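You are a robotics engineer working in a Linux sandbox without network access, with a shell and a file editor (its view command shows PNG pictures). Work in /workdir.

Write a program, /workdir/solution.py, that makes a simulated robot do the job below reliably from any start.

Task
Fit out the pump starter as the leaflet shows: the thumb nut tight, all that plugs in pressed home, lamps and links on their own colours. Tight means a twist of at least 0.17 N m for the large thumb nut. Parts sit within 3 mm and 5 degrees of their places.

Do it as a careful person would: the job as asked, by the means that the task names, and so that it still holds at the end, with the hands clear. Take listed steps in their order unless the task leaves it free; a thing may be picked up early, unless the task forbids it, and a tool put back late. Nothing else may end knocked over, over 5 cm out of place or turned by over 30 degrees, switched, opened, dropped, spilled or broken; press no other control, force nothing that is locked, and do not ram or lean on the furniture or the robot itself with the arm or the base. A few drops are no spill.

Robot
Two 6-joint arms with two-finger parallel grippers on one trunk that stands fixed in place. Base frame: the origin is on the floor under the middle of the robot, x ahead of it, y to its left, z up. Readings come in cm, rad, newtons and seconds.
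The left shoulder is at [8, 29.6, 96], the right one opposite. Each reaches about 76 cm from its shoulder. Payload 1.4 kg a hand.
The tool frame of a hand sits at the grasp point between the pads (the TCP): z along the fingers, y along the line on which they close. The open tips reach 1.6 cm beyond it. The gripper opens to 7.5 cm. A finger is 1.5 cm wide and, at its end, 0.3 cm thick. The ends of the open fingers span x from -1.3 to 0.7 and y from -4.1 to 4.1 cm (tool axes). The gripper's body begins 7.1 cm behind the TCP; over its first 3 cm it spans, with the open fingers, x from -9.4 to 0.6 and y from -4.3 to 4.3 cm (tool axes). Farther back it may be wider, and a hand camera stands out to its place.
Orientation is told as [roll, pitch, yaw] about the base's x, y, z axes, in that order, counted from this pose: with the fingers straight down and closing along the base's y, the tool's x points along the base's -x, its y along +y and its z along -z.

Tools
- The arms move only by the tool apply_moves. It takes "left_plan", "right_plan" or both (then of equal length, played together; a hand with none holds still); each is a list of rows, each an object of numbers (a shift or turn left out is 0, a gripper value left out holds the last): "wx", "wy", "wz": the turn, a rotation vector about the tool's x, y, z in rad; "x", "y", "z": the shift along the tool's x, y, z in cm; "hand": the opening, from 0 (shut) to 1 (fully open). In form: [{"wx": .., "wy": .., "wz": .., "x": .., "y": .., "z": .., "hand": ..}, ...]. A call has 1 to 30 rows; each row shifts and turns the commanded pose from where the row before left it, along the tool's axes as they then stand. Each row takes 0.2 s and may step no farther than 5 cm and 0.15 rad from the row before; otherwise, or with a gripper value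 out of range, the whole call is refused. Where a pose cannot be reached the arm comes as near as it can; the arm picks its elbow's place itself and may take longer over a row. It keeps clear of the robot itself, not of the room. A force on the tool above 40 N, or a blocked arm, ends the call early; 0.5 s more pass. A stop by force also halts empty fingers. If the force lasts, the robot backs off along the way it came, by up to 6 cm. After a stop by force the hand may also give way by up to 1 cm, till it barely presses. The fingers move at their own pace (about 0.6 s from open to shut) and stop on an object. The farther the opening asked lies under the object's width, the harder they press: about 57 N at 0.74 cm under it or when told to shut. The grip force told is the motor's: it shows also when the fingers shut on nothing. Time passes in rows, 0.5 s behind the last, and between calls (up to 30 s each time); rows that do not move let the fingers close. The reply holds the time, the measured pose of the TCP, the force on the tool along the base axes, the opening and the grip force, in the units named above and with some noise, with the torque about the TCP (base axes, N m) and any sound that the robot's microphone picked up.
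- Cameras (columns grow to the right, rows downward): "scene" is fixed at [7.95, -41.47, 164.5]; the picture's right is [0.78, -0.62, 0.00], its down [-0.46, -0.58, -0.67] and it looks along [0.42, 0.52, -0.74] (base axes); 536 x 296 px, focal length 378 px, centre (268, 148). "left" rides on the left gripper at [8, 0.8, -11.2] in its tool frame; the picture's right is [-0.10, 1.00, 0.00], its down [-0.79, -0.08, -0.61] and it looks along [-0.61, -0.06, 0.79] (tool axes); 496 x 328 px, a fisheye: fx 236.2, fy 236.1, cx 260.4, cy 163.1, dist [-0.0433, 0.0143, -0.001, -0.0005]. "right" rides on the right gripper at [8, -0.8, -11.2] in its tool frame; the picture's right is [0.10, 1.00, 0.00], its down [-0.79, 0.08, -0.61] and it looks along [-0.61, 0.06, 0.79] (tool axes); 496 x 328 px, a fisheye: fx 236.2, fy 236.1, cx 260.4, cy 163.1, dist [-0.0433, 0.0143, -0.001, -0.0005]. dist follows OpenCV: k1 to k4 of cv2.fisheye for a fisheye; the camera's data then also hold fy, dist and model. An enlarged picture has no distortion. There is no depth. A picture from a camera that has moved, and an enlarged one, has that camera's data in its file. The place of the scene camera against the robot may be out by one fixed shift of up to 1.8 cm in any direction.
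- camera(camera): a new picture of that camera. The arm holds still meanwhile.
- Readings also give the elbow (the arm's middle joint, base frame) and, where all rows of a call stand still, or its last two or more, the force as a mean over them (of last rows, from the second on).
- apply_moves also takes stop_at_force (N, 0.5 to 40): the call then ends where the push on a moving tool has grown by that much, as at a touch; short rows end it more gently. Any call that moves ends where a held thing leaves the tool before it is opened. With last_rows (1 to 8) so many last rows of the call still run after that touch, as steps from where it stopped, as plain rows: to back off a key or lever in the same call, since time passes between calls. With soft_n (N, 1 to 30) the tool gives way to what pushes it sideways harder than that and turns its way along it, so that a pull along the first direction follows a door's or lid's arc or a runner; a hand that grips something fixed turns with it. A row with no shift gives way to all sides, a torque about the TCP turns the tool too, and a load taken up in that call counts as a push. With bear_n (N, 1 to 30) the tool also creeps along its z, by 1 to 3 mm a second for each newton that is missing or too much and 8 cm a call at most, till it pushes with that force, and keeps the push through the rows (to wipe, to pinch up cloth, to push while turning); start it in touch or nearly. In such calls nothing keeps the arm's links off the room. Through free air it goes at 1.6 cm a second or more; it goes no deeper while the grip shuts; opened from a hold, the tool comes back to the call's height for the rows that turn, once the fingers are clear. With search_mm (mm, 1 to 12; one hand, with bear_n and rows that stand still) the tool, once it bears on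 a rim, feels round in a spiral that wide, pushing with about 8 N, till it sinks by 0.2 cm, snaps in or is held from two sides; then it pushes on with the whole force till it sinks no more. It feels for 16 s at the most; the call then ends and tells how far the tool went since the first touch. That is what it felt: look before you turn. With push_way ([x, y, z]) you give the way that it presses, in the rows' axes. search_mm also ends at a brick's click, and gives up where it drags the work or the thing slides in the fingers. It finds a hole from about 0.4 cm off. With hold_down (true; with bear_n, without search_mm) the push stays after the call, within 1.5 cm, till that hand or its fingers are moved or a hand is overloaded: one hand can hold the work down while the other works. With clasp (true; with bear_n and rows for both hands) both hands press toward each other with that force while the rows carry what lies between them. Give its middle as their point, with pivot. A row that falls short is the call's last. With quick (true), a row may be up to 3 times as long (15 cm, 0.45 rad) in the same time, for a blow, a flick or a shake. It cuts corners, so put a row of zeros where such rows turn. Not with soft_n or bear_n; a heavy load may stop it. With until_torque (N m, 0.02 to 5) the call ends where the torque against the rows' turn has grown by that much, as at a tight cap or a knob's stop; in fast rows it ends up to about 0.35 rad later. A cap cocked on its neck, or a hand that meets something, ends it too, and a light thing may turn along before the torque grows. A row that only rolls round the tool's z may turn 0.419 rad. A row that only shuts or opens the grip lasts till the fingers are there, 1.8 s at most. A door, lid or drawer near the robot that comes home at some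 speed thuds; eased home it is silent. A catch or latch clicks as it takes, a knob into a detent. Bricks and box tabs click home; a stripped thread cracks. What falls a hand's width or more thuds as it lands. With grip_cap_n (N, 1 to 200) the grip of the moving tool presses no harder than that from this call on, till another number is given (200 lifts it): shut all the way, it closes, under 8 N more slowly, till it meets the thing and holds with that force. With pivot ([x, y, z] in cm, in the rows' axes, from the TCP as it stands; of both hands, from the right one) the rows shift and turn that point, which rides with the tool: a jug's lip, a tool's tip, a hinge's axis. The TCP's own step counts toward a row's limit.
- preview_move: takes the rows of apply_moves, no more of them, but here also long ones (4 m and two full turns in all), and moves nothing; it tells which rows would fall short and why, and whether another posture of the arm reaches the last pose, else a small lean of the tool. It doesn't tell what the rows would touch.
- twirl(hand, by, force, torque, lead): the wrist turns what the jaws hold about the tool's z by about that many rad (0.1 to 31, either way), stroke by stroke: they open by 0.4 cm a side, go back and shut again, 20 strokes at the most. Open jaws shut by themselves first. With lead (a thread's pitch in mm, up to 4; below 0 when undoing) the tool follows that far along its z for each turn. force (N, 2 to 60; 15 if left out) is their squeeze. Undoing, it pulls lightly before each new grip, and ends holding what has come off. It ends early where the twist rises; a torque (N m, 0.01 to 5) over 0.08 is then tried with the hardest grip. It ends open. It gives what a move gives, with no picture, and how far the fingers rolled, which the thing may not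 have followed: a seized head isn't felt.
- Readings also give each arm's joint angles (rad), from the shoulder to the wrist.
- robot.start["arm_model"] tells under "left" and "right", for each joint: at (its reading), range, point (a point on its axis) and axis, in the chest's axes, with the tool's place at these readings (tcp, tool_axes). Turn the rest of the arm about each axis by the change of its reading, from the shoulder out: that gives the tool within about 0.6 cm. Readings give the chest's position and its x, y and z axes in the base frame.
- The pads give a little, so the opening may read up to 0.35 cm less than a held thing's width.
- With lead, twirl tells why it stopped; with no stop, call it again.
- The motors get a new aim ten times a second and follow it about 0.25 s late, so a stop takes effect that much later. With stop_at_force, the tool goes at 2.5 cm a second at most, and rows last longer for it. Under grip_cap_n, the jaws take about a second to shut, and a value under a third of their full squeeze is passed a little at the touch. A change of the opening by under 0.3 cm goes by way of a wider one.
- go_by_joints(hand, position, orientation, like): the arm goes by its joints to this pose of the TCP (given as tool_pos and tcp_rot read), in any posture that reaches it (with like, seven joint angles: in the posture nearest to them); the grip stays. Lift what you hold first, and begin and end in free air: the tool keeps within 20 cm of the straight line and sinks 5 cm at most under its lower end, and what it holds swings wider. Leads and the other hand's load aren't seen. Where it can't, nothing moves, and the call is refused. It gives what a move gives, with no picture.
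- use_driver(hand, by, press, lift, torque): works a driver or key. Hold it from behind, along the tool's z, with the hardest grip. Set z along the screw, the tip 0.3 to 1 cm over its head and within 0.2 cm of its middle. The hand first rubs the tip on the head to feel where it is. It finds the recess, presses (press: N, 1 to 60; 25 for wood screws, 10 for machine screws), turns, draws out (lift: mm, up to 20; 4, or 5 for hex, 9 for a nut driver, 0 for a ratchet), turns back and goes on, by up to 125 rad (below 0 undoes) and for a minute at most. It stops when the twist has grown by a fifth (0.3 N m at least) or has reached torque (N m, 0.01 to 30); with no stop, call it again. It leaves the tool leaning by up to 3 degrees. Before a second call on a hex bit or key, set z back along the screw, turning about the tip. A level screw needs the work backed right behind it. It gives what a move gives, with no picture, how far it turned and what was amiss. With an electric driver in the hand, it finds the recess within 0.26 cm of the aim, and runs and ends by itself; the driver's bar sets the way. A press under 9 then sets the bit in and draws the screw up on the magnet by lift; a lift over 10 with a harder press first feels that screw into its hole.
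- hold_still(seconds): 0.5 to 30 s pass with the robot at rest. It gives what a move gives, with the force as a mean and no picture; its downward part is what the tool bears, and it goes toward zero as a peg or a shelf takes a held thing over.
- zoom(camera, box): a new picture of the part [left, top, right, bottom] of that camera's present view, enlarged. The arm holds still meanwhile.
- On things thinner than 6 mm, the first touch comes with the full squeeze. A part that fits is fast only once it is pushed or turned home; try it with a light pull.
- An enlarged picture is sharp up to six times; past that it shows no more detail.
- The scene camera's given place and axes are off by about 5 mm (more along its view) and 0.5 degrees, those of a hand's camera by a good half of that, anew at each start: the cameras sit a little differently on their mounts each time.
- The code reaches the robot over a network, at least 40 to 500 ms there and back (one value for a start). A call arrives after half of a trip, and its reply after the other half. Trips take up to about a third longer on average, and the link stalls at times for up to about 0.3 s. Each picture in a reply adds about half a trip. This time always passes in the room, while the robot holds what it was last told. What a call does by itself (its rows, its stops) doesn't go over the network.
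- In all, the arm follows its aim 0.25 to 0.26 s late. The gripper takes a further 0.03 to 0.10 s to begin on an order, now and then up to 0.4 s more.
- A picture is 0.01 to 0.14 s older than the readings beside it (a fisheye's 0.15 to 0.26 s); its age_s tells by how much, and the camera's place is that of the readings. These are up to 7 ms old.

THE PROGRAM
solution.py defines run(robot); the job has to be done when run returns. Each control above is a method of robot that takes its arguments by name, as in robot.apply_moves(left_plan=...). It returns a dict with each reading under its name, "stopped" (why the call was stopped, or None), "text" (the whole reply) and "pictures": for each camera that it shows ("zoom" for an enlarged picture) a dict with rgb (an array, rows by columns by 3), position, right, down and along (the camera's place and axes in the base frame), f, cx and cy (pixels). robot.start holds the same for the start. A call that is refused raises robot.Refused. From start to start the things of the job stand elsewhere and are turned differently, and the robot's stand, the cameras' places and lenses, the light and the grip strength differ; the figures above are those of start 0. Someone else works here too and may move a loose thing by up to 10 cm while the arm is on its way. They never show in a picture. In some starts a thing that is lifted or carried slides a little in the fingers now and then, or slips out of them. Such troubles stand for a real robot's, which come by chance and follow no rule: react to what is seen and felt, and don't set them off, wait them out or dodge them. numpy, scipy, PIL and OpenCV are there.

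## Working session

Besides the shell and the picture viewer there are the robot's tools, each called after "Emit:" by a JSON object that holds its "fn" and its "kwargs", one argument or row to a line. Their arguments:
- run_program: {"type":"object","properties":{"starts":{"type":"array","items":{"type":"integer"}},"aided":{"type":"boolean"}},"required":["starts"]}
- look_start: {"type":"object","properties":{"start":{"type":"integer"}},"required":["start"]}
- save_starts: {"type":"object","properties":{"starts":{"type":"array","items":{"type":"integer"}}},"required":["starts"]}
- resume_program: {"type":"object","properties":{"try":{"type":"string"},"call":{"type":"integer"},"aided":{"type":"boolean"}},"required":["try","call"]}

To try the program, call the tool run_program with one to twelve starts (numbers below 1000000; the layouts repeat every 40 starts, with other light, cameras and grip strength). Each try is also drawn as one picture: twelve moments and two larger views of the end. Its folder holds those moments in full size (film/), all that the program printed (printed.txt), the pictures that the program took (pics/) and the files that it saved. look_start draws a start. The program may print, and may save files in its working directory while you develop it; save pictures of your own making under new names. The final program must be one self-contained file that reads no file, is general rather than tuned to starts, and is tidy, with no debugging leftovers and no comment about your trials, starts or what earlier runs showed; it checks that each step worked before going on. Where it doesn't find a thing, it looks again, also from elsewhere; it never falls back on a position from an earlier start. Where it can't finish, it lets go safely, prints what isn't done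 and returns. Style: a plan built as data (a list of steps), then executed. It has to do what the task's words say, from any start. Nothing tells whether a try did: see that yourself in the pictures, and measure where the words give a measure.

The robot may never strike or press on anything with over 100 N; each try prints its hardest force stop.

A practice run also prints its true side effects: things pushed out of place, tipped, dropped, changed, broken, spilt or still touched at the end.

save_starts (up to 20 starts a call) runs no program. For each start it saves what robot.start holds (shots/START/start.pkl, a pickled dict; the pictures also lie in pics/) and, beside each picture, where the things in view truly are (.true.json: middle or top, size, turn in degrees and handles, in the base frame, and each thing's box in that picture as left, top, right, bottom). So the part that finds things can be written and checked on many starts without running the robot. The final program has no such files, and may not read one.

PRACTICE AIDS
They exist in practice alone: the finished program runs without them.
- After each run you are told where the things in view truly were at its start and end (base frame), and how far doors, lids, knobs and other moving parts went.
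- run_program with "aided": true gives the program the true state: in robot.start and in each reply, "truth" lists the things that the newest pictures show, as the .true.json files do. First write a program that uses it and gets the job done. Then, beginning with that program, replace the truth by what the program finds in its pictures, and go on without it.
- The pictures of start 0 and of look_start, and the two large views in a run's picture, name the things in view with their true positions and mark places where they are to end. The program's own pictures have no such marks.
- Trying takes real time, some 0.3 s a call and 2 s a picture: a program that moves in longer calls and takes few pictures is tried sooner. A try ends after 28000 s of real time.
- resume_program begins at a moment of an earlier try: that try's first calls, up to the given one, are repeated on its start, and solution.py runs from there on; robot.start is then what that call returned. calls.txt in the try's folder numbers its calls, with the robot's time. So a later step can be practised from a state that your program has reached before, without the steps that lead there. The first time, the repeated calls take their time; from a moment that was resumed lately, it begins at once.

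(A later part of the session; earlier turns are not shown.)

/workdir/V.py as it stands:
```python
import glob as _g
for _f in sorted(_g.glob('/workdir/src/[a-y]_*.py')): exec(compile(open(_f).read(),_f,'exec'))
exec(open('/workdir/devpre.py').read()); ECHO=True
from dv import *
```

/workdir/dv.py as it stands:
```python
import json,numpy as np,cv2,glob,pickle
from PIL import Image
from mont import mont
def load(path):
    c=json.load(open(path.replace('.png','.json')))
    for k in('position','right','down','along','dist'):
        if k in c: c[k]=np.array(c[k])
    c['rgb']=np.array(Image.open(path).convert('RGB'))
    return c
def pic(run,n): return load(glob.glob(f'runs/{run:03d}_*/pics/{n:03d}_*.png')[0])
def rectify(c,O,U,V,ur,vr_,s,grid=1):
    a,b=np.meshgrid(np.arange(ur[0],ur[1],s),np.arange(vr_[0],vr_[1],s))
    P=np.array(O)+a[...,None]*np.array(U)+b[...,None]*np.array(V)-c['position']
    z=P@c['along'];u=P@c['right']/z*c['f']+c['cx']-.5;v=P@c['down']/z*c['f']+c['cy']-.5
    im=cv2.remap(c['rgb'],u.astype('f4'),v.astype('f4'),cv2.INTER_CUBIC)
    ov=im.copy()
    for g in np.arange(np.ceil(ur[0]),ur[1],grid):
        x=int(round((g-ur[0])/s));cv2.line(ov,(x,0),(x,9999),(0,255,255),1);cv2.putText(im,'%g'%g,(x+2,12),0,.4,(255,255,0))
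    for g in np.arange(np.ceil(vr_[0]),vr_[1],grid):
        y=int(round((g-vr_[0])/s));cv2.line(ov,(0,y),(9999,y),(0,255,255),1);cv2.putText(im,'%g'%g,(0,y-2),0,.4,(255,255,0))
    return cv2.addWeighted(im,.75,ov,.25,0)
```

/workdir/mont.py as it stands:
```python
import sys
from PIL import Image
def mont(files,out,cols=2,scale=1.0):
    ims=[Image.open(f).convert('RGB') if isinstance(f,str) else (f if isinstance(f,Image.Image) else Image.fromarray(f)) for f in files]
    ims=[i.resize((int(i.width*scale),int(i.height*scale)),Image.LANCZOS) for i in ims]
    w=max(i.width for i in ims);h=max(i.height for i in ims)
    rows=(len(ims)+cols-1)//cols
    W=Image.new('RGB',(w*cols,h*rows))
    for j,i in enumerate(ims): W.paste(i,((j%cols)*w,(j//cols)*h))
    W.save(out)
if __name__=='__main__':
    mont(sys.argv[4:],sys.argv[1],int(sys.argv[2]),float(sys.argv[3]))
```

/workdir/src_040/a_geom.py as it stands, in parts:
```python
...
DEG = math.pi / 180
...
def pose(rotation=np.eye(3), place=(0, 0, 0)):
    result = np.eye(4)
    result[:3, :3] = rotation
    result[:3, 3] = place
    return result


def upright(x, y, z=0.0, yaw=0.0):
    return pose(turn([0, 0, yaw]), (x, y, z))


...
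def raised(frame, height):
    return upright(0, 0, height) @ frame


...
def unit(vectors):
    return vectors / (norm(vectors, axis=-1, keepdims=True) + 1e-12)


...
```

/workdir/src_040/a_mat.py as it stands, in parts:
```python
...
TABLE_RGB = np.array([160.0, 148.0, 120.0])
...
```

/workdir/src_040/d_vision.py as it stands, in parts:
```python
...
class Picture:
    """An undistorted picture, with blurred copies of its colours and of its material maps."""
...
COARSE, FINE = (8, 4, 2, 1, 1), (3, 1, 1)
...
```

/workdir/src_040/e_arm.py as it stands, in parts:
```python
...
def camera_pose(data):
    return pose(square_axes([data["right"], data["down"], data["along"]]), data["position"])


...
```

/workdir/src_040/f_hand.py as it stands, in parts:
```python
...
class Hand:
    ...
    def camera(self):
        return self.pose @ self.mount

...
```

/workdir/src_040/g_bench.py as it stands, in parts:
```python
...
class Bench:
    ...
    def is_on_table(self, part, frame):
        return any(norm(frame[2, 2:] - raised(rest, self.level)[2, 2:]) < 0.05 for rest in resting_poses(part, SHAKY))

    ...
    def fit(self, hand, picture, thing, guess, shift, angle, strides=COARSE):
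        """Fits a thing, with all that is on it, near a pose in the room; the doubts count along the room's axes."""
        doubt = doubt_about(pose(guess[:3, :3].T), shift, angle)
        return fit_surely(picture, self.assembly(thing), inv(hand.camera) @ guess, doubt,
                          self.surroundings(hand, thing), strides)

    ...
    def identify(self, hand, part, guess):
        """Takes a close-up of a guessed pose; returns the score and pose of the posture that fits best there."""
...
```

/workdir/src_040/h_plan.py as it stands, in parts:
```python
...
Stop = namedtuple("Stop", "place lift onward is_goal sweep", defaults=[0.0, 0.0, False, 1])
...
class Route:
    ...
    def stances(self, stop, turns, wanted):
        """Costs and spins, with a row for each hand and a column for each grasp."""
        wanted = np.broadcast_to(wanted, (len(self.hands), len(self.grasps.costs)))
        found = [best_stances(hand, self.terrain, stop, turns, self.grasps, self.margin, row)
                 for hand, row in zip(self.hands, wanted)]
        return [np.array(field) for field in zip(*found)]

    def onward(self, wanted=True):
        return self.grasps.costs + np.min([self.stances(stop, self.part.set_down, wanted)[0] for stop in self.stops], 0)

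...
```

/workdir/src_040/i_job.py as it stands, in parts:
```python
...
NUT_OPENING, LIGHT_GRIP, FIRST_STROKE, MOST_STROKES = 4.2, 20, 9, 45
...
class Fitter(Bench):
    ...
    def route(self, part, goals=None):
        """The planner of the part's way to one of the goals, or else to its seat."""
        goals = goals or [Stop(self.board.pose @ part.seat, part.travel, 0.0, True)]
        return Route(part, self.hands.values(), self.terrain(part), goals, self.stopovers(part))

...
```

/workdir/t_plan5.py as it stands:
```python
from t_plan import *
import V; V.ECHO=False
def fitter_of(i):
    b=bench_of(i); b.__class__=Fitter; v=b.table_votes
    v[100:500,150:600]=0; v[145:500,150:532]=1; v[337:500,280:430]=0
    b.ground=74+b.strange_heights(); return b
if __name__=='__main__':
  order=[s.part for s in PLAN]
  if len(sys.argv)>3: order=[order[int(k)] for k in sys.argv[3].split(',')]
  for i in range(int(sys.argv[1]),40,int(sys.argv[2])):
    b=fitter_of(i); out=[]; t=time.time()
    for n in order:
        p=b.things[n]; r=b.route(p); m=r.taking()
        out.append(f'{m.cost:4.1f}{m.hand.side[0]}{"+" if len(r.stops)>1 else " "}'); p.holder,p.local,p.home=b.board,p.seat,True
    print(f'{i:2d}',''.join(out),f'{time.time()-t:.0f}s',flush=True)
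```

```bash
cd /workdir && python mont.py v/a.png 3 1 runs/041_start438/pics/{363,367,370,385,390,394,395,418,445}_zoom.png; ls runs/041_start439/pics | tail -36 | grep png | tr '\n' ' '
```

```text
358_zoom.png 364_zoom.png 368_zoom.png 373_zoom.png 377_zoom.png 386_zoom.png 390_zoom.png 393_zoom.png 394_zoom.png 417_zoom.png 444_zoom.png 448_zoom.png 452_zoom.png 456_zoom.png 461_zoom.png 465_zoom.png 469_zoom.png 473_zoom.png 
```

View /workdir/v/a.png

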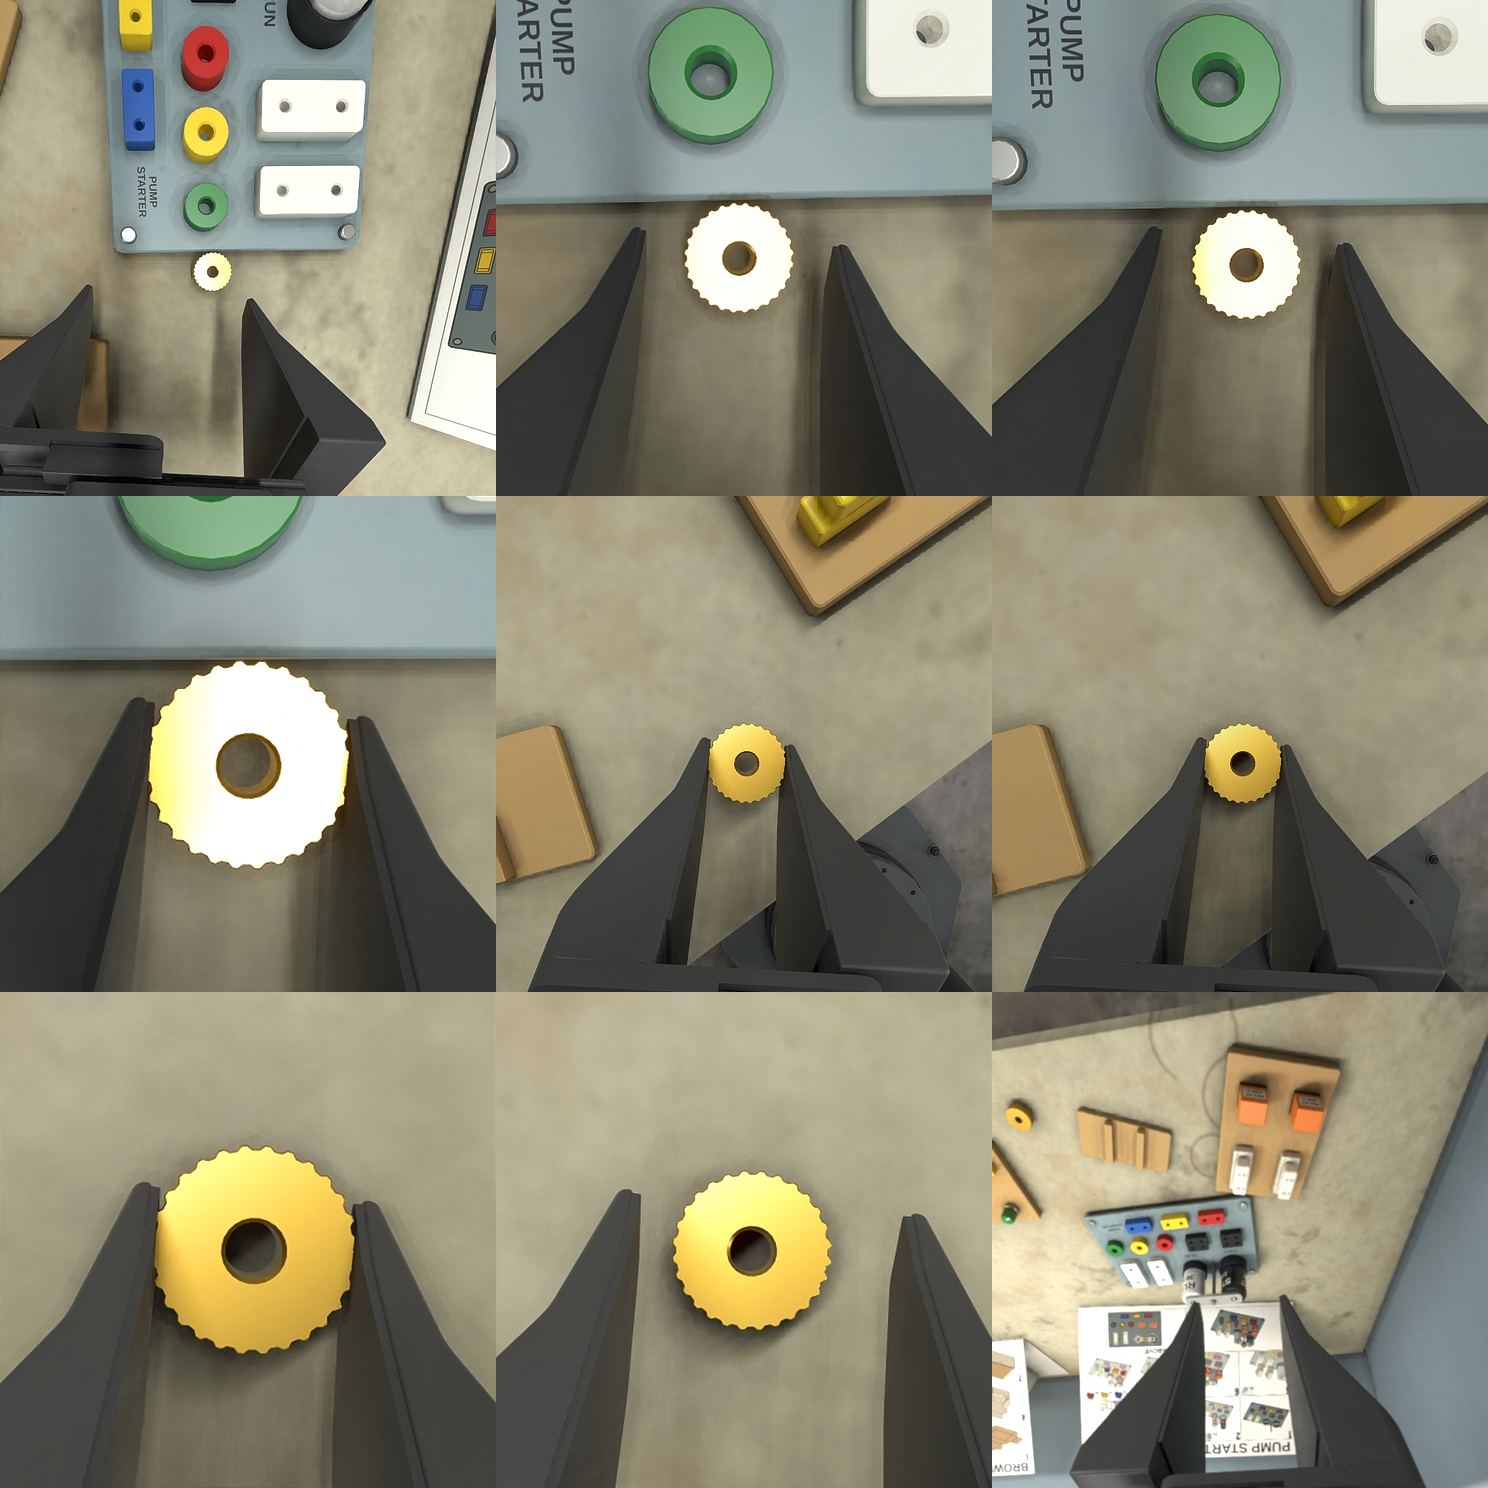

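```bash
cd /workdir && cat t_plan.py | head -40; sed -n 135,365p src/g_bench.py; cat replay.py | head -40
```

```text
from V import *
import time,sys,json
src=open('models.py').read(); exec(src[src.index('def truth_of'):src.index('def run_views')])
class Fake: Refused=KeyError
def bench_of(i):
    r=Fake();r.start=pickle.load(open(f'shots/{i}/start.pkl','rb'));b=Bench(r);T=truth_of(i)
    b.board.local=upright(60.47,8.01,74)
    for n,k in zip(('fuse block','lamp block','strap rest','start capacitor','run capacitor','thumb nut'),['fuseblock','lampblock','rest','start','run','nut']): b.things[n].local=T.get(k,upright(60,-12,74))
    return b
def desc(T):
    z=T[:3,2];return f'({T[0,3]:.0f},{T[1,3]:.0f}) tilt {np.degrees(np.arccos(-z[2])):.0f} az {np.degrees(np.arctan2(z[1],z[0])):.0f} yax {np.degrees(np.arctan2(-T[0,1],T[1,1])):.0f}'
if __name__=='__main__':
  print(len(PROBES))
  for i in map(int,sys.argv[1:]):
    b=bench_of(i);ground=np.full(GRID_SHAPE,74,np.float32);print('START',i)
    for p in [t for t in b.things.values() if isinstance(t,Part)]:
        t=time.time();g=grasps_of(p);ter=Terrain(ground,b.known(p));seat=b.board.local@p.seat;out=[]
        for h in b.hands.values():
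            c1,t1=best_stances(h,ter,p,p.pose,g,4);c2,t2=best_stances(h,ter,p,seat,g,p.travel+2);c=c1+c2+g.costs;k=c.argmin()
            out.append(f'{h.side[0]} {c1.min():.1f} {c2.min():.1f} '+(f'=> {c[k]:.1f} w{g.widths[k]:.1f} {desc(t1[k])} > {desc(t2[k])}' if np.isfinite(c[k]) else '--'))
        print(f'{p.name[:12]:12s}',len(g.costs),f'{time.time()-t:.1f}s',' | '.join(out))
        p.holder,p.local=b.board,p.seat
            part.last_rest = part.last_rest if is_carried(part) else part.pose
        part.holder = part.local = None
        part.astray, part.set_down = True, spins(part.folds)

    def surroundings(self, hand, without):
        """Whatever else the hand's camera may see, with poses in the camera frame."""
        cam_room = inv(hand.camera)
        return [(thing.body, cam_room @ thing.pose) for thing in self.known(without)] + hand.gripper_view()

    def fit(self, hand, picture, thing, guess, shift, angle, strides=COARSE):
        """Fits a thing, with all that is on it, near a pose in the room; the doubts count along the room's axes."""
        doubt = doubt_about(pose(guess[:3, :3].T), shift, angle)
        return fit_surely(picture, self.assembly(thing), inv(hand.camera) @ guess, doubt,
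                          self.surroundings(hand, thing), strides)

    def accept(self, hand, thing, fit, like, expected=False):
        """Places a thing that rests like the given pose, and learns from it where the hand truly is."""
        seen = levelled(hand.camera @ fit.pose, like)
        change = difference(seen, like)
        expected = expected and norm(change[:2]) < 2.5 and abs(change[5]) < 6 * DEG
        shift, yaw = (5.0, 1.0) if not expected else (0.0, 0.0) if thing is self.board else (0.5, 3 * DEG)
        doubt = 4 * fit.doubt + doubt_about(pose(seen[:3, :3].T), [shift, shift, 0.03], [0.1 * DEG, 0.1 * DEG, yaw])
        lever = adjoint(hand.mount @ fit.pose)
        hand.errors.learn(hand.read, (like if expected else seen) @ inv(hand.mount @ fit.pose), lever @ doubt @ lever.T)
        if shift:
            thing.local = levelled(hand.camera @ fit.pose, like)

    def track(self, hand, picture, thing, shift=0.6, angle=2 * DEG):
        """Measures a thing that stands about where it was; tells whether it is there."""
        for strides in (COARSE, (16, 12, 8) + COARSE):
            shifts, angles = [shift, shift, 0.6 * shift], [angle, angle, 2 * angle]
            fit = self.fit(hand, picture, thing, thing.local, shifts, angles, strides)
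            LOG("track", hand.side, thing.name, round(fit.quality, 2), fit.count, difference(thing.local, hand.camera @ fit.pose))  # DEV
            SHOW([picture], self.assembly(thing), fit, self.surroundings(hand, thing), thing.name)  # DEV
            if fit.quality > GOOD_FIT and fit.count > 12:
                self.accept(hand, thing, fit, thing.local, True)
                return True
            shift *= 2
        return False

    def prominence(self, hand, picture, thing):
        """How many samples of a thing's edges should show in the picture; none if most of it is out of sight."""
        body, frame = self.assembly(thing), inv(hand.camera) @ thing.pose
        count = len(visible_edges(picture, body, frame, self.surroundings(hand, thing)).points)
        whole = len(body_edges(body, inv(frame)[:3, 3], 7.0 / picture.f).points)
        return count if count > 20 and count > min(0.6 * whole, 0.15 * whole + 90) else 0

    def review(self, hand, picture):
        """Measures again all that should show in the picture, and looks for what is not where it was."""
        placed = [thing for thing in self.things.values() if thing.holder is None and thing.local is not None]
        for count, thing in sorted(((self.prominence(hand, picture, t), t) for t in placed), key=lambda item: -item[0]):
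            if count and not self.track(hand, picture, thing) and thing is not self.board:
                thing.local = None
        for thing in self.missing():
            (self.search_astray if thing.astray else self.search)(hand, picture, thing)

    def missing(self):
        return [thing for thing in self.things.values() if thing.holder is None and thing.local is None]

    def search(self, hand, picture, thing):
        """Looks for an upright thing anywhere on the table in one picture; tells whether it was found."""
        body = self.assembly(thing)
        hidden = covered(picture, self.surroundings(hand, thing), 0.15)
        rests = yaws(1 if thing.is_round else int(18 + 3.5 * radius_of(body)))
        unsure = not hand.errors.sightings
        levels = [self.level] if self.board.local is not None else hand.arm.base[2] - np.arange(13, 32, 6)
        guesses = [guess for level in levels
                   for guess in search_ground(picture, hand.camera, body, rests, lambda _: level, hidden, hidden)]
        guesses = distinct(sorted(guesses, key=lambda guess: -guess.score), 4,
                           lambda one, other: near(one.pose, other.pose, 1.5, 0.5))
        shift, angle = (2.5, 5 * DEG) if unsure else ([1, 1, 0.3], np.array([0.7, 0.7, 8]) * DEG)
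        fits = [(self.fit(hand, picture, thing, guess, shift, angle, (4, 3, 2, 2, 1, 1)), score, guess)
                for score, guess in guesses]
        LOG("search", hand.side, thing.name, [(round(float(s), 2), round(float(f.quality), 2), f.count, g[:3, 3].round(1).tolist()) for f, s, g in fits])  # DEV
        fits = [entry for entry in fits if entry[0].quality > GOOD_FIT and entry[0].count > 8]
        if not fits:
            return False
        fit, _, guess = max(fits, key=lambda entry: entry[0].quality + entry[1])
        fit, guess = fit._replace(pose=fit.pose @ usual_way(thing, guess)), guess @ usual_way(thing, guess)
        SHOW([picture], body, fit, self.surroundings(hand, thing), thing.name)  # DEV
        if self.board.local is None:
            seen = hand.pose @ hand.mount @ fit.pose
            tilt = turn_vector(levelled(seen, guess)[:3, :3] @ seen[:3, :3].T)
            seen = offset_by(hand.pose, np.r_[0, 0, 0, tilt]) @ hand.mount @ fit.pose
            guess = raised(guess, seen[2, 3] - guess[2, 3])
            thing.local = levelled(seen, guess)
        if thing is self.board and unsure:
            lever = adjoint(hand.mount @ fit.pose)
            hand.errors.learn(hand.read, thing.local @ inv(hand.mount @ fit.pose), 4 * lever @ fit.doubt @ lever.T)
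        else:
            self.accept(hand, thing, fit, guess)
        return True

    def look_alikes(self, hand, part):
        """The solids of other things that have the part's colours, with poses in the camera frame."""
        tints = colours_of(part.body) | {YELLOW for colour in colours_of(part.body) if colour == BRASS}
        return [(Body([solid for solid in thing.body.solids if solid.colour in tints]), inv(hand.camera) @ thing.pose)
                for thing in self.known(part)]

    def likely_poses(self, hand, picture, part):
        """The poses within reach, best first, in which the part seems to lie on the table or on other things."""
        others, tops = self.surroundings(hand, part), self.terrain(part).layers[..., 1]
        hidden = covered(picture, self.look_alikes(hand, part) + hand.gripper_view(), 0.15)
        rests = lying_poses(part, SHAKY, int(12 + 4 * radius_of(part.body)))
        found = search_ground(picture, hand.camera, part.body, rests, lambda places: tops[cells_of(places)],
                              hidden, covered(picture, others, 0.15))
        return [frame for _, frame in sorted(found, key=lambda guess: -guess.score)
                if frame[2, 3] < self.level + 9 and self.distance(frame) < (75 if part.is_thin else 80)]

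    def unsoundness(self, part, terrain, points):
        """By how much a part with these points would hang in the air, or sink into the ground or another thing."""
        cells, (core, leeway) = cells_of(points), (points, 0.55) if part.is_thin else (points.mean(0), 0.3)
        inside = min(solid.gap(carry(inv(thing.pose), core)).min()
                     for thing in self.known(part) for solid in thing.body.solids)
        hanging, sunk = (points[:, 2] - terrain.layers[cells][:, 2]).min(), (self.ground[cells] - points[:, 2]).max()
        return np.clip(max(hanging - 0.15, sunk, -10 * (inside + leeway)), 0, 2)

    def suspicion(self, hand, part, frame):
        """How much speaks against a sighting that is out of reach, or where the fingers have found nothing.

        Any pair of lines passes for a thin part that is seen edge-on and need not lie on the table.
        """
        facing = abs(unit((frame - hand.camera)[:3, 3]) @ frame[:3, 2])
        mere_lines = 0.1 + 2 * max(0.33 - facing, 0) if part.is_thin and not self.is_on_table(part, frame) else 0
        refuted = sum(norm((frame - missed)[:3, 3]) < 5 for missed in part.empty_grips)
        return 0.06 * max(self.distance(frame) - 72, 0) + min(0.1 * refuted, 0.3) + mere_lines

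    def identify(self, hand, part, guess):
        """Takes a close-up of a guessed pose; returns the score and pose of the posture that fits best there."""
        middle, radius = ball_of(part.body, guess, 2.5)
        picture, terrain, outline = hand.look_at(middle, radius), self.terrain(part), skin(part.body, 0.8)
        twins = covered(picture, self.look_alikes(hand, part), 0.1)

        def scored(fit, seen):
            LOG("astray", part.name, round(fit.quality, 2), fit.count, round(self.unsoundness(part, terrain, carry(seen, outline)), 1), seen[:3, 3].round(1), seen[:3, 2].round(1), seen[2, :3].round(1))  # DEV
            score = fit.quality + 0.08 * math.log(fit.count / 50 + 0.01)
            score -= 0.15 * self.unsoundness(part, terrain, carry(seen, outline)) + self.suspicion(hand, part, seen)
            pixels = picture.pixels(carry(fit.pose, outline))
            score -= 0.4 * (~picture.shows(pixels)).mean() + 0.6 * max(sample(twins, pixels[None]).mean() - 0.5, 0)
            if part.is_printed:
                score += 0.2 * (print_bias(picture, fit.pose, radius_of(part.body)) - 0.3)
            return Guess(score * (fit.count > 17), seen)

        def tried(frame):
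            fit = self.fit(hand, picture, part, frame, 0.5, 10 * DEG)
            free = scored(fit, hand.camera @ fit.pose)
            if not near(free.pose, levelled(free.pose, frame), 1.0, 15 * DEG):
                return free
            fit = self.fit(hand, picture, part, levelled(free.pose, frame), [0.4, 0.4, 0.15], np.array([1, 1, 5]) * DEG)
            return improved(scored(fit, levelled(hand.camera @ fit.pose, frame)), [free], 0.04)

        def alike(one, other):
            return same_posture(part, one, other) and one[:3, 2] @ other[:3, 2] > 0.7 and near(one, other, 2.0, 4)

        best = tried(guess)
        if best.score < 0.8:
            close = [frame for frame in self.likely_poses(hand, picture, part)
                     if norm(frame[:3, 3] - middle) < radius + 2]
            best = improved(best, map(tried, distinct(close, 10, alike)), 0.06)
            best = improved(best, [tried(best.pose)], 0.03)
        if best.score < 0.8 and part.is_thin:
            best = improved(best, map(tried, on_edge_near(part, best.pose, self.level)), 0.1)
        best = improved(best, [tried(best.pose @ half_turns(part)[0])], 0.03)
        SHOW([picture], self.assembly(part), Fit(inv(hand.camera) @ best.pose, 0, 0, 0), self.surroundings(hand, part), "astray")  # DEV
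        LOG("identified", part.name, best.score, best.pose[:3, 3].round(1), best.pose[:3, 2].round(2))  # DEV
        return Guess(best.score, as_before(part, best.pose))

    def recheck(self, hand, part):
        """Makes sure of the place and posture of a part that may have toppled; tells whether it is there."""
        found = self.identify(hand, part, part.pose)
        if found.score > GOOD_FIT:
            self.lodge(part, found.pose)
        return found.score > GOOD_FIT

    def search_astray(self, hand, picture, part):
        """Looks for a part in any posture, with a close-up of each likely place, favouring where it was lost."""
        guesses = distinct(self.likely_poses(hand, picture, part), 3, lambda one, other: near(one, other, 3.5, 4))
        guesses += [guess for guess in (part.last_rest, self.board.pose @ part.seat) if guess is not None]
        best = Guess(0.52, None)
        for guess in guesses:
            if best.score < 0.75 and picture.shows(picture.pixels(carry(inv(hand.camera), guess[:3, 3]))):
                score, found = self.identify(hand, part, guess)
                away = 8 if part.lost_at is None else min(norm((found - part.lost_at)[:2, 3]), 15)
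                best = improved(best, [Guess(score - 0.01 * away, found)], 0)
        if best.pose is not None:
            self.lodge(part, best.pose)

    def balance(self, hand, picture):
        """Sets the hand's colour gains by the table, which fills most of the upper part of a lookout's picture."""
        rgb = picture.smooth[:picture.size[1] // 2:3, ::3].reshape(-1, 3)
        features = colour_features(rgb) * [1, 1, 0.25]
        middle = np.median(features, 0)
        for _ in range(4):
            alike = norm(features - middle, axis=1) < 0.08
            middle = np.median(features[alike], 0) if alike.any() else middle
        hand.gain = TABLE_RGB / np.median(rgb[alike] if alike.any() else rgb, 0)
        picture.set_gain(hand.gain)

    def map_table(self, hand, picture):
        """Notes which cells show as table top or as known things, and which as something else."""
        grid = np.stack(np.meshgrid(*map(np.arange, GRID_SHAPE), indexing="ij"), -1) * CELL + GRID_ORIGIN
        pixels = picture.pixels(carry(inv(hand.camera), np.dstack([grid, np.full(GRID_SHAPE, self.level)])))
        things = [(thing.body, inv(hand.camera) @ thing.pose) for thing in self.known()]
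        votes = sample(np.maximum(picture.material(TABLE, 2.0), covered(picture, things, 0.2)), pixels)
        self.table_votes = np.maximum(self.table_votes, np.where(picture.shows(pixels), votes, -1))
        self.ground = self.level + self.strange_heights()

    def table_area(self):
        """The cells inside the outline of all that was seen as table top."""
        bare = opened(self.table_votes > 0.5, 1.0)
        outline = max(cv2.findContours(bare, cv2.RETR_EXTERNAL, cv2.CHAIN_APPROX_SIMPLE)[0], key=cv2.contourArea)
        return cv2.fillConvexPoly(np.zeros_like(bare), cv2.convexHull(outline), 1)

    def strange_heights(self):
        """How high unknown things may stand: as heaps on the table, as walls past its far and side edges."""
        strange, table = (self.table_votes >= 0) & (self.table_votes < 0.5), self.table_area()
        heaps = 2 * CELL * cv2.distanceTransform(opened(strange & (table > 0), 2.0), cv2.DIST_L2, 3)
        open_side = np.maximum.accumulate(cv2.dilate(table, disc(1.0))[::-1])[::-1]
        return np.maximum(np.minimum(heaps, 20), 80 * opened(strange & (open_side == 0), 1.5))

    def take_stock(self, hand):
        """From a lookout: measures the board and whatever else is in view."""
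        picture = hand.look(np.array([0, -0.18, 1.0]), 120)
        if not hand.errors.sightings:
            self.balance(hand, picture)
            if not self.search(hand, picture, self.board):
                return
        self.review(hand, picture)
        self.map_table(hand, picture)


from V import *
import sys
class End(BaseException): pass
class Replay:
    class Refused(Exception): pass
    def __init__(s,run,start,upto=10**9):
        s.d=f'runs/{run:03d}_start{start}'; s.log=pickle.load(open(s.d+'/log.pkl','rb')); s.k=0; s.upto=upto
        s.files=sorted(glob.glob(s.d+'/pics/*_zoom.png'),key=lambda f:int(f.split('/')[-1].split('_')[0])); s.z=0
        s.start=s.log[0][2]
        for c,p in s.start['pictures'].items(): p['rgb']=cv2.imread(s.d+f'/pics/000_{c}.png')[...,::-1]
    def __getattr__(s,n):
        def f(**k):
            s.k+=1
            if s.k>=min(len(s.log),s.upto) or s.log[s.k][0]!=n: print('END',s.k); raise End()
            r=s.log[s.k][2]
            if n=='zoom': r['pictures']['zoom']['rgb']=np.ascontiguousarray(cv2.imread(s.files[s.z])[...,::-1]); s.z+=1
            return r
        return f
if __name__=='__main__':
    import cProfile,pstats,V
    V.ECHO=False; V.SHOWING=False
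    pr=cProfile.Profile(); pr.enable()
    try: run(Replay(int(sys.argv[1]),int(sys.argv[2]),int(sys.argv[3])))
    except End: pass
    pr.disable(); pstats.Stats(pr).sort_stats('cumtime').print_stats(45)
```

```bash
cd /workdir && cat > t45.py <<'E'
from t_plan5 import *
for i,nutxy in ((438,(39.5,-3.7)),(439,(42.2,-2.8)),(8,(40,-3))):
    b=fitter_of(i); print(i,[h.arm.base for h in b.hands.values()])
    for n in ('run capacitor','start capacitor','strap'):
        p=b.things[n]; p.holder,p.local,p.home=b.board,p.seat,True
    b.things['strap rest'].local=upright(43,6,74,.3)
    nut=b.things['thumb nut']; nut.local=upright(*nutxy,74)
    goals=[Stop(b.board.pose@nut.seat,nut.travel,0.,True,FIRST_STROKE)]
    for sweep in (9,5,1):
      for margin,spare in ((1,False),(.2,False)):
        r=b.route(nut,[goals[0]._replace(sweep=sweep)]); r.margin=margin; t=time.time()
        on=r.onward(); first,_=r.stances(Stop(nut.pose,1.),nut.take_up,True)
        print(sweep,margin,'onward',on.min(1).round(1),np.isfinite(on).sum(1),'first',first.min(1).round(1),np.isfinite(first).sum(1),'tot',(on+first).min(1).round(1),f'{time.time()-t:.1f}s',flush=True)
E
timeout 200 python t45.py
```

```text
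438 [array([ 5.99, 29.99, 96.  ]), array([  5.99, -30.01,  96.  ])]
9 1 onward [1.5 inf] [10  0] first [0.1 0. ] [36 36] tot [3.6 inf] 0.5s
9 0.2 onward [1.5 inf] [11  0] first [0.1 0. ] [36 36] tot [3.6 inf] 0.5s
5 1 onward [1.1 4.8] [14  2] first [0.1 0. ] [36 36] tot [2.1 inf] 0.5s
5 0.2 onward [1.1 4.8] [14  2] first [0.1 0. ] [36 36] tot [2.1 inf] 0.5s
1 1 onward [1.  2.6] [16  4] first [0.1 0. ] [36 36] tot [1.9 inf] 0.5s
1 0.2 onward [1.  2.6] [16  4] first [0.1 0. ] [36 36] tot [1.9 inf] 0.5s
439 [array([ 6.01, 30.01, 96.  ]), array([  6.01, -29.99,  96.  ])]
9 1 onward [1.5 inf] [12  0] first [0.2 0. ] [36 36] tot [3.6 inf] 0.4s
9 0.2 onward [1.5 inf] [12  0] first [0.2 0. ] [36 36] tot [3.6 inf] 0.5s
5 1 onward [1.1 4.7] [14  2] first [0.2 0. ] [36 36] tot [2.1 inf] 0.5s
5 0.2 onward [1.1 4.7] [14  2] first [0.2 0. ] [36 36] tot [2.1 inf] 0.4s
1 1 onward [1.  2.6] [16  4] first [0.2 0. ] [36 36] tot [1.9 inf] 0.5s
1 0.2 onward [1.  2.6] [16  4] first [0.2 0. ] [36 36] tot [1.9 inf] 0.5s
8 [array([ 6.01, 30.01, 96.  ]), array([  6.01, -29.99,  96.  ])]
9 1 onward [1.5 inf] [12  0] first [1.3 1.3] [16 15] tot [3.7 inf] 0.4s
9 0.2 onward [1.5 inf] [12  0] first [1.3 1.3] [20 16] tot [3.7 inf] 0.4s
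5 1 onward [1.1 4.7] [14  2] first [1.3 1.3] [16 15] tot [2.8 inf] 0.4s
5 0.2 onward [1.1 4.7] [14  2] first [1.3 1.3] [20 16] tot [2.8 inf] 0.3s
1 1 onward [1.  2.6] [16  4] first [1.3 1.3] [16 15] tot [2.7 inf] 0.3s
1 0.2 onward [1.  2.6] [16  4] first [1.3 1.3] [20 16] tot [2.7 inf] 0.4s
```

```bash
cd /workdir && cat t41.py; cat src/f_hand.py | sed -n 1,75p; cat runs/041_start438/pics/418_zoom.json | head -c 600; grep -n "class Picture" -A32 src/d_vision.py
```

```text
from t26 import *
import t26
_L=V.LOG
def LOG(*a):
    if a[0]!='astray' or len(sys.argv)>1: _L(*a)
V.LOG=LOG
import re,os
def P(x,y,z,n):
    n=unit(np.array(n,float)); yv=unit(np.cross(n,[1,0,0.01])) if abs(n[1])<.7 else unit(np.cross(n,UP)); return pose(np.c_[np.cross(yv,n),yv,n],(x,y,z))
for n in eval(os.environ.get("NS","(670,376,380,390,423,525,527,695,708)")):
    f,h,pc=prep(38,345,n); t=f.things['strap']
    g={670:upright(40.9,21.2,73.8,-1.6+.0),376:P(79.5,20.1,74.1,[.36,0,.93]),380:P(64.1,18.8,81.3,[.36,.38,.85]),390:P(67.7,11.4,80.8,[.5,.03,.87]),423:P(68,11.8,81.2,[.55,.02,.84]),525:P(79.4,-8,75.1,[.96,-.02,.3]),527:P(79.7,-8.3,75.2,[-.83,-.04,-.55]),695:P(68.1,10.3,83.8,[-.85,-.53,.03]),708:P(78.6,17,74.7,[.75,.03,.66])}[n]
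    case(38,345,n,'strap',g)
sheet(ims,5)
# ---------------------------------------------------------------- one hand: moves and pictures

FULL_OPENING = 7.5
STEADY_REACH = 3.0
ROW_KEYS = ("x", "y", "z", "wx", "wy", "wz")


def row_of(six):
    return dict(zip(ROW_KEYS, map(float, six)))


class Hand:
    """Moves one tool by true poses, and takes pictures with its camera."""

    def __init__(self, robot, side):
        self.robot, self.side = robot, side
        self.arm = Arm(robot.start, side)
        self.errors = PoseErrors(self.arm)
        self.lens, self.snaps = robot.start["pictures"][side], 0
        self.note(robot.start)
        self.mount = self.told_mount = inv(self.read) @ camera_pose(self.lens)
        self.aim, self.gain = self.read, np.ones(3)
        self.parked = self.still = False

    def note(self, reply):
        self.reply = reply
        self.snaps += "snap" in reply["text"]
        self.read, self.width = read_pose(reply, self.side), reply[self.side + "_width"]

    @property
    def pose(self):
        return self.errors.true(self.read)

    @property
    def camera(self):
        return self.pose @ self.mount

    @property  # DEV
    def force(self):  # DEV
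        return np.array(self.reply.get(self.side + "_mean force", self.reply[self.side + "_force"]))  # DEV

    def reading_for(self, target):
        return self.errors.reads(target[None])[0]

    def play(self, rows, **options):
        """Plays rows, 30 to a call; returns why it was stopped, if it was."""
        self.parked = self.still = False
        if self.arm.slack(self.read[None])[0][0] < STEADY_REACH:
            rows = rows + [{}] * 3
        for first in range(0, len(rows), 30):
            self.note(self.robot.apply_moves(**{self.side + "_plan": rows[first:first + 30]}, **options))
            if self.reply["stopped"]:
                self.aim = self.read
                return self.reply["stopped"]
            for row in rows[first:first + 30]:
                self.aim = self.aim @ nudge([row.get(key, 0.0) for key in ROW_KEYS])
        return None

    def aim_at(self, aims, **options):
        aims = self.arm.drawn_in(np.array(aims))
        aims = [step for pair in zip([self.aim, *aims], aims) for step in between(*pair, 4.0, 0.14)]
        return self.play([row_of(six_of(inv(pair[0]) @ pair[1])) for pair in zip([self.aim, *aims], aims)], **options)

    def shift(self, six, step=1.0, **options):
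        """Moves the aim by a shift and a rotation vector, both along the room's axes."""
        return self.aim_at(between(self.aim, offset_by(self.aim, six), step, 0.12), **options)

    def move(self, target, step=1.0, **options):
        return self.shift(difference(self.read, self.reading_for(target)), step, **options)

    def rise(self, height):
        self.shift(np.r_[0, 0, height, 0, 0, 0], 0.6)

    def follow(self, route):
        """Passes through the poses, resting a moment at each so as not to cut the corners."""
{"position": [39.53, -3.52, 92.61], "right": [-0.6151, -0.7881, 0.0198], "down": [-0.7833, 0.6138, 0.0983], "along": [-0.0897, 0.045, -0.9949], "f": 1102.2, "cx": 270.1, "cy": 366.9, "age_s": 0.201}23:class Picture:
24-    """An undistorted picture, with blurred copies of its colours and of its material maps."""
25-    WAYS = 6
26-    table, least_tint = None, 0.1
27-
28-    def __init__(self, data, gain=1.0):
29-        if Picture.table is None:
30-            Picture.table = colour_table()
31-        self.rgb, self.f = data["rgb"], data["f"]
32-        self.centre = np.array([data["cx"], data["cy"]]) - 0.5
33-        self.size = np.array(self.rgb.shape[1::-1])
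34-        self.smooth = cv2.GaussianBlur(self.rgb.astype(np.float32), (0, 0), 0.8)
35-        self.set_gain(gain)
36-
37-    def set_gain(self, gain):
38-        level = np.clip(self.smooth * gain / 4, 0, 63).astype(np.int32)
39-        self.index = level[..., 0] * 4096 + level[..., 1] * 64 + level[..., 2]
40-        self.index[self.smooth[..., :2].min(2) > 246] = len(Picture.table) - 1
41-        self.maps = {}
42-
43-    def material(self, colour, blur=0.0):
44-        if (colour, blur) not in self.maps:
45-            self.maps[colour, blur] = (cv2.GaussianBlur(self.material(colour), (0, 0), blur) if blur else
46-                                       Picture.table[:, LOOK_ALIKE.get(colour, [colour])].sum(1)[self.index])
47-        return self.maps[colour, blur]
48-
49-    def edge_map(self, way, reach):
50-        """How clear an edge, lying across one of the WAYS, comes within so many pixels of each place."""
51-        if "edges" not in self.maps:
52-            shade = np.sqrt(self.smooth + 10)
53-            slopes = np.stack([cv2.Sobel(shade, -1, *order, scale=0.25) for order in ((1, 0), (0, 1))], -1)
54-            angles = np.arange(self.WAYS) * math.pi / self.WAYS
55-            across = norm(slopes @ np.float32([np.cos(angles), np.sin(angles)]), axis=2)
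```

```bash
cd /workdir && cat > t46.py <<'E'
from t_plan5 import *
import V
for i,n,xy in ((438,418,(39.5,-3.7)),(439,417,(42.2,-2.8))):
    b=fitter_of(i); nut=b.things['thumb nut']; b.things['strap rest'].local=upright(43,8,74,.3)
    def pic(k):
        d=json.load(open(f'runs/041_start{i}/pics/{k}_zoom.json')); d['rgb']=cv2.imread(f'runs/041_start{i}/pics/{k}_zoom.png')[...,::-1].copy(); return d
    d=pic(n); pc=Picture(d); rgb=pc.smooth[:100].reshape(-1,3); gain=TABLE_RGB/np.median(rgb,0); pc=Picture(d,gain)
    class H: side='right'
    h=H(); h.camera=camera_pose(d); h.gripper_view=lambda:[]; h.look_at=lambda *a:pc
    nut.local=upright(*xy,74)
    ray=h.camera[:3,:3]@unit(np.r_[(np.array([256,256])-pc.centre)/pc.f,1]); p=h.camera[:3,3]+ray*(75.4-h.camera[2,3])/ray[2]
    f=b.fit(h,pc,nut,upright(*p[:2],74),[1,1,1.5],3*DEG,(16,12,8)+COARSE); seen=h.camera@f.pose; print(i,f.quality,seen[:3,3],seen[:3,2])
    cam=pose(place=np.r_[xy,74]-seen[:3,3])@h.camera
    for dz in (0,.4,-.4):
        h.camera=raised(cam,dz); V.ECHO=True; print('dz',dz); g=b.identify(h,nut,nut.pose); V.ECHO=False; print('  flat',b.is_on_table(nut,g.pose))
E
timeout 100 python t46.py 2>&1 | cut -c1-150 | head -70
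```

```text
438 0.6447368421052632 [39.445 -3.599 74.704] [-0.003  0.001  1.   ]
dz 0
astray thumb nut 0.67 112 0.0 [39.5 -3.7 74. ] [-0. -0.  1.] [0. 0. 1.]
astray thumb nut 0.64 97 0.0 [39.5 -3.7 74. ] [0. 0. 1.] [0. 0. 1.]
astray thumb nut 0.66 111 0.0 [39.5 -3.7 74. ] [-0.  0.  1.] [ 0. -0.  1.]
astray thumb nut 0.64 98 0.0 [39.5 -3.7 74. ] [0. 0. 1.] [0. 0. 1.]
astray thumb nut 0.71 45 0.2 [39.5 -3.7 75.6] [ 0.  0. -1.] [ 0. -0. -1.]
astray thumb nut 0.56 35 0.3 [39.5 -3.7 75.8] [-0. -0. -1.] [ 0.  0. -1.]
identified thumb nut 0.692 [39.5 -3.7 74. ] [0. 0. 1.]
  flat True
dz 0.4
astray thumb nut 0.65 99 0.2 [39.5 -3.7 74.4] [-0.  0.  1.] [ 0. -0.  1.]
astray thumb nut 0.65 98 0.0 [39.5 -3.7 74. ] [0. 0. 1.] [0. 0. 1.]
astray thumb nut 0.66 111 0.2 [39.6 -3.7 74.4] [-0.1 -0.   1. ] [0.1 0.  1. ]
astray thumb nut 0.66 100 0.0 [39.5 -3.7 74. ] [0. 0. 1.] [0. 0. 1.]
astray thumb nut 0.81 50 0.4 [39.5 -3.7 75.8] [-0.  0. -1.] [-0. -0. -1.]
astray thumb nut 0.76 47 0.3 [39.5 -3.7 75.8] [ 0. -0. -1.] [ 0.  0. -1.]
identified thumb nut 0.754 [39.5 -3.7 75.8] [-0.    0.01 -1.  ]
  flat False
dz -0.4
astray thumb nut 0.7 118 0.4 [39.5 -3.7 73.6] [ 0. -0.  1.] [-0.  0.  1.]
astray thumb nut 0.67 102 0.0 [39.5 -3.7 74. ] [0. 0. 1.] [0. 0. 1.]
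astray thumb nut 0.63 97 0.4 [39.5 -3.7 73.6] [-0.  0.  1.] [ 0. -0.  1.]
astray thumb nut 0.67 103 0.0 [39.5 -3.7 74. ] [0. 0. 1.] [0. 0. 1.]
astray thumb nut 0.74 58 0.3 [39.6 -3.7 75.1] [-0.1 -0.  -1. ] [-0.1  0.  -1. ]
astray thumb nut 0.38 24 0.3 [39.5 -3.7 75.8] [ 0. -0. -1.] [ 0.  0. -1.]
identified thumb nut 0.724 [39.5 -3.7 74. ] [0. 0. 1.]
  flat True
439 0.6143790849673203 [41.788 -2.367 73.991] [ 0.001 -0.004  1.   ]
dz 0
astray thumb nut 0.61 93 0.0 [42.2 -2.8 74. ] [ 0. -0.  1.] [-0.  0.  1.]
astray thumb nut 0.62 95 0.0 [42.2 -2.8 74. ] [0. 0. 1.] [0. 0. 1.]
astray thumb nut 0.57 97 0.0 [42.  -2.5 74.3] [ 0.1 -0.3  1. ] [-0.2 -0.2  1. ]
astray thumb nut 0.81 51 0.0 [42.2 -2.8 75.5] [ 0. -0. -1.] [ 0.  0. -1.]
astray thumb nut 0.84 52 0.0 [42.2 -2.8 75.4] [-0.  0. -1.] [-0.  0. -1.]
astray thumb nut 0.65 99 0.0 [42.2 -2.8 74. ] [ 0. -0.  1.] [ 0. -0.  1.]
astray thumb nut 0.63 96 0.0 [42.2 -2.8 74. ] [0. 0. 1.] [0. 0. 1.]
astray thumb nut 0.55 94 0.0 [41.9 -2.8 74.3] [0.3 0.  1. ] [-0.2 -0.1  1. ]
astray thumb nut 0.48 82 0.1 [42.4 -2.4 74.4] [-0.1 -0.3  0.9] [-0.2 -0.3  0.9]
astray thumb nut 0.31 55 0.4 [41.5 -2.1 74.5] [ 0.7 -0.7  0.2] [ 0.8 -0.6  0.2]
astray thumb nut 0.29 27 0.0 [41.5 -2.1 75.2] [ 0.7 -0.7  0. ] [ 0.8 -0.6  0. ]
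astray thumb nut 0.45 40 0.5 [43.  -3.2 74.8] [-0.8  0.5 -0.3] [ 0.7 -0.6 -0.3]
astray thumb nut 0.38 67 0.0 [42.8 -3.  74.7] [-0.8  0.2  0.6] [-0.6 -0.5  0.6]
astray thumb nut 0.36 64 0.0 [42.8 -3.  74.7] [-0.8  0.2  0.5] [-0.6 -0.5  0.5]
astray thumb nut 0.58 51 0.5 [42.1 -3.6 74.9] [ 0.1  0.9 -0.4] [ 0.7 -0.6 -0.4]
astray thumb nut 0.4 70 0.2 [41.6 -2.7 74.4] [ 0.8 -0.1  0.6] [ 0.6 -0.4  0.6]
astray thumb nut 0.85 66 0.1 [42.3 -2.8 75.4] [-0.1  0.1 -1. ] [-0.1  0.1 -1. ]
astray thumb nut 0.84 52 0.0 [42.2 -2.8 75.4] [-0.  0. -1.] [-0.  0. -1.]
astray thumb nut 0.61 94 0.0 [42.2 -2.8 74. ] [ 0. -0.  1.] [-0. -0.  1.]
astray thumb nut 0.63 95 0.4 [42.2 -2.8 73.6] [ 0. -0.  1.] [-0. -0.  1.]
identified thumb nut 0.843 [42.2 -2.8 75.4] [-0.  0. -1.]
  flat True
dz 0.4
astray thumb nut 0.63 106 0.2 [42.2 -2.9 74.4] [-0.  0.  1.] [ 0. -0.  1.]
astray thumb nut 0.66 99 0.0 [42.2 -2.8 74. ] [0. 0. 1.] [0. 0. 1.]
astray thumb nut 0.43 72 0.0 [41.9 -2.3 74.5] [ 0.3 -0.4  0.9] [-0.4 -0.3  0.9]
astray thumb nut 0.81 63 0.4 [42.2 -2.8 75.9] [ 0.1  0.  -1. ] [ 0. -0. -1.]
astray thumb nut 0.54 33 0.0 [42.2 -2.8 75.4] [-0.  0. -1.] [-0.  0. -1.]
astray thumb nut 0.61 94 0.2 [42.2 -2.8 74.4] [ 0. -0.  1.] [ 0. -0.  1.]
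astray thumb nut 0.65 98 0.0 [42.2 -2.8 74. ] [0. 0. 1.] [0. 0. 1.]
astray thumb nut 0.43 71 0.4 [41.6 -2.8 74.2] [0.6 0.  0.8] [-0.5 -0.4  0.8]
astray thumb nut 0.46 78 0.3 [42.4 -2.5 74.7] [-0.2 -0.3  1. ] [-0.2 -0.2  1. ]
astray thumb nut 0.35 61 0.1 [41.7 -2.  74.7] [ 0.6 -0.8  0.2] [ 0.7 -0.6  0.2]
astray thumb nut 0.29 26 0.0 [41.6 -2.  75.2] [ 0.6 -0.8  0. ] [ 0.8 -0.6  0. ]
astray thumb nut 0.43 37 0.3 [43.  -3.3 75. ] [-0.8  0.5 -0.3] [ 0.7 -0.6 -0.3]
astray thumb nut 0.39 69 0.0 [42.8 -2.9 74.5] [-0.7  0.1  0.7] [-0.5 -0.5  0.7]
astray thumb nut 0.31 53 0.0 [42.9 -2.9 74.7] [-0.8  0.1  0.5] [-0.6 -0.5  0.5]
astray thumb nut 0.29 53 0.3 [42.6 -2.1 75.3] [-0.5 -0.8  0.3] [ 0.7 -0.6  0.3]
astray thumb nut 0.53 47 0.2 [41.9 -3.6 75.2] [ 0.3  0.9 -0.4] [ 0.8 -0.5 -0.4]
astray thumb nut 0.81 64 0.5 [42.2 -2.8 76. ] [ 0.1  0.  -1. ] [-0.  -0.1 -1. ]
```

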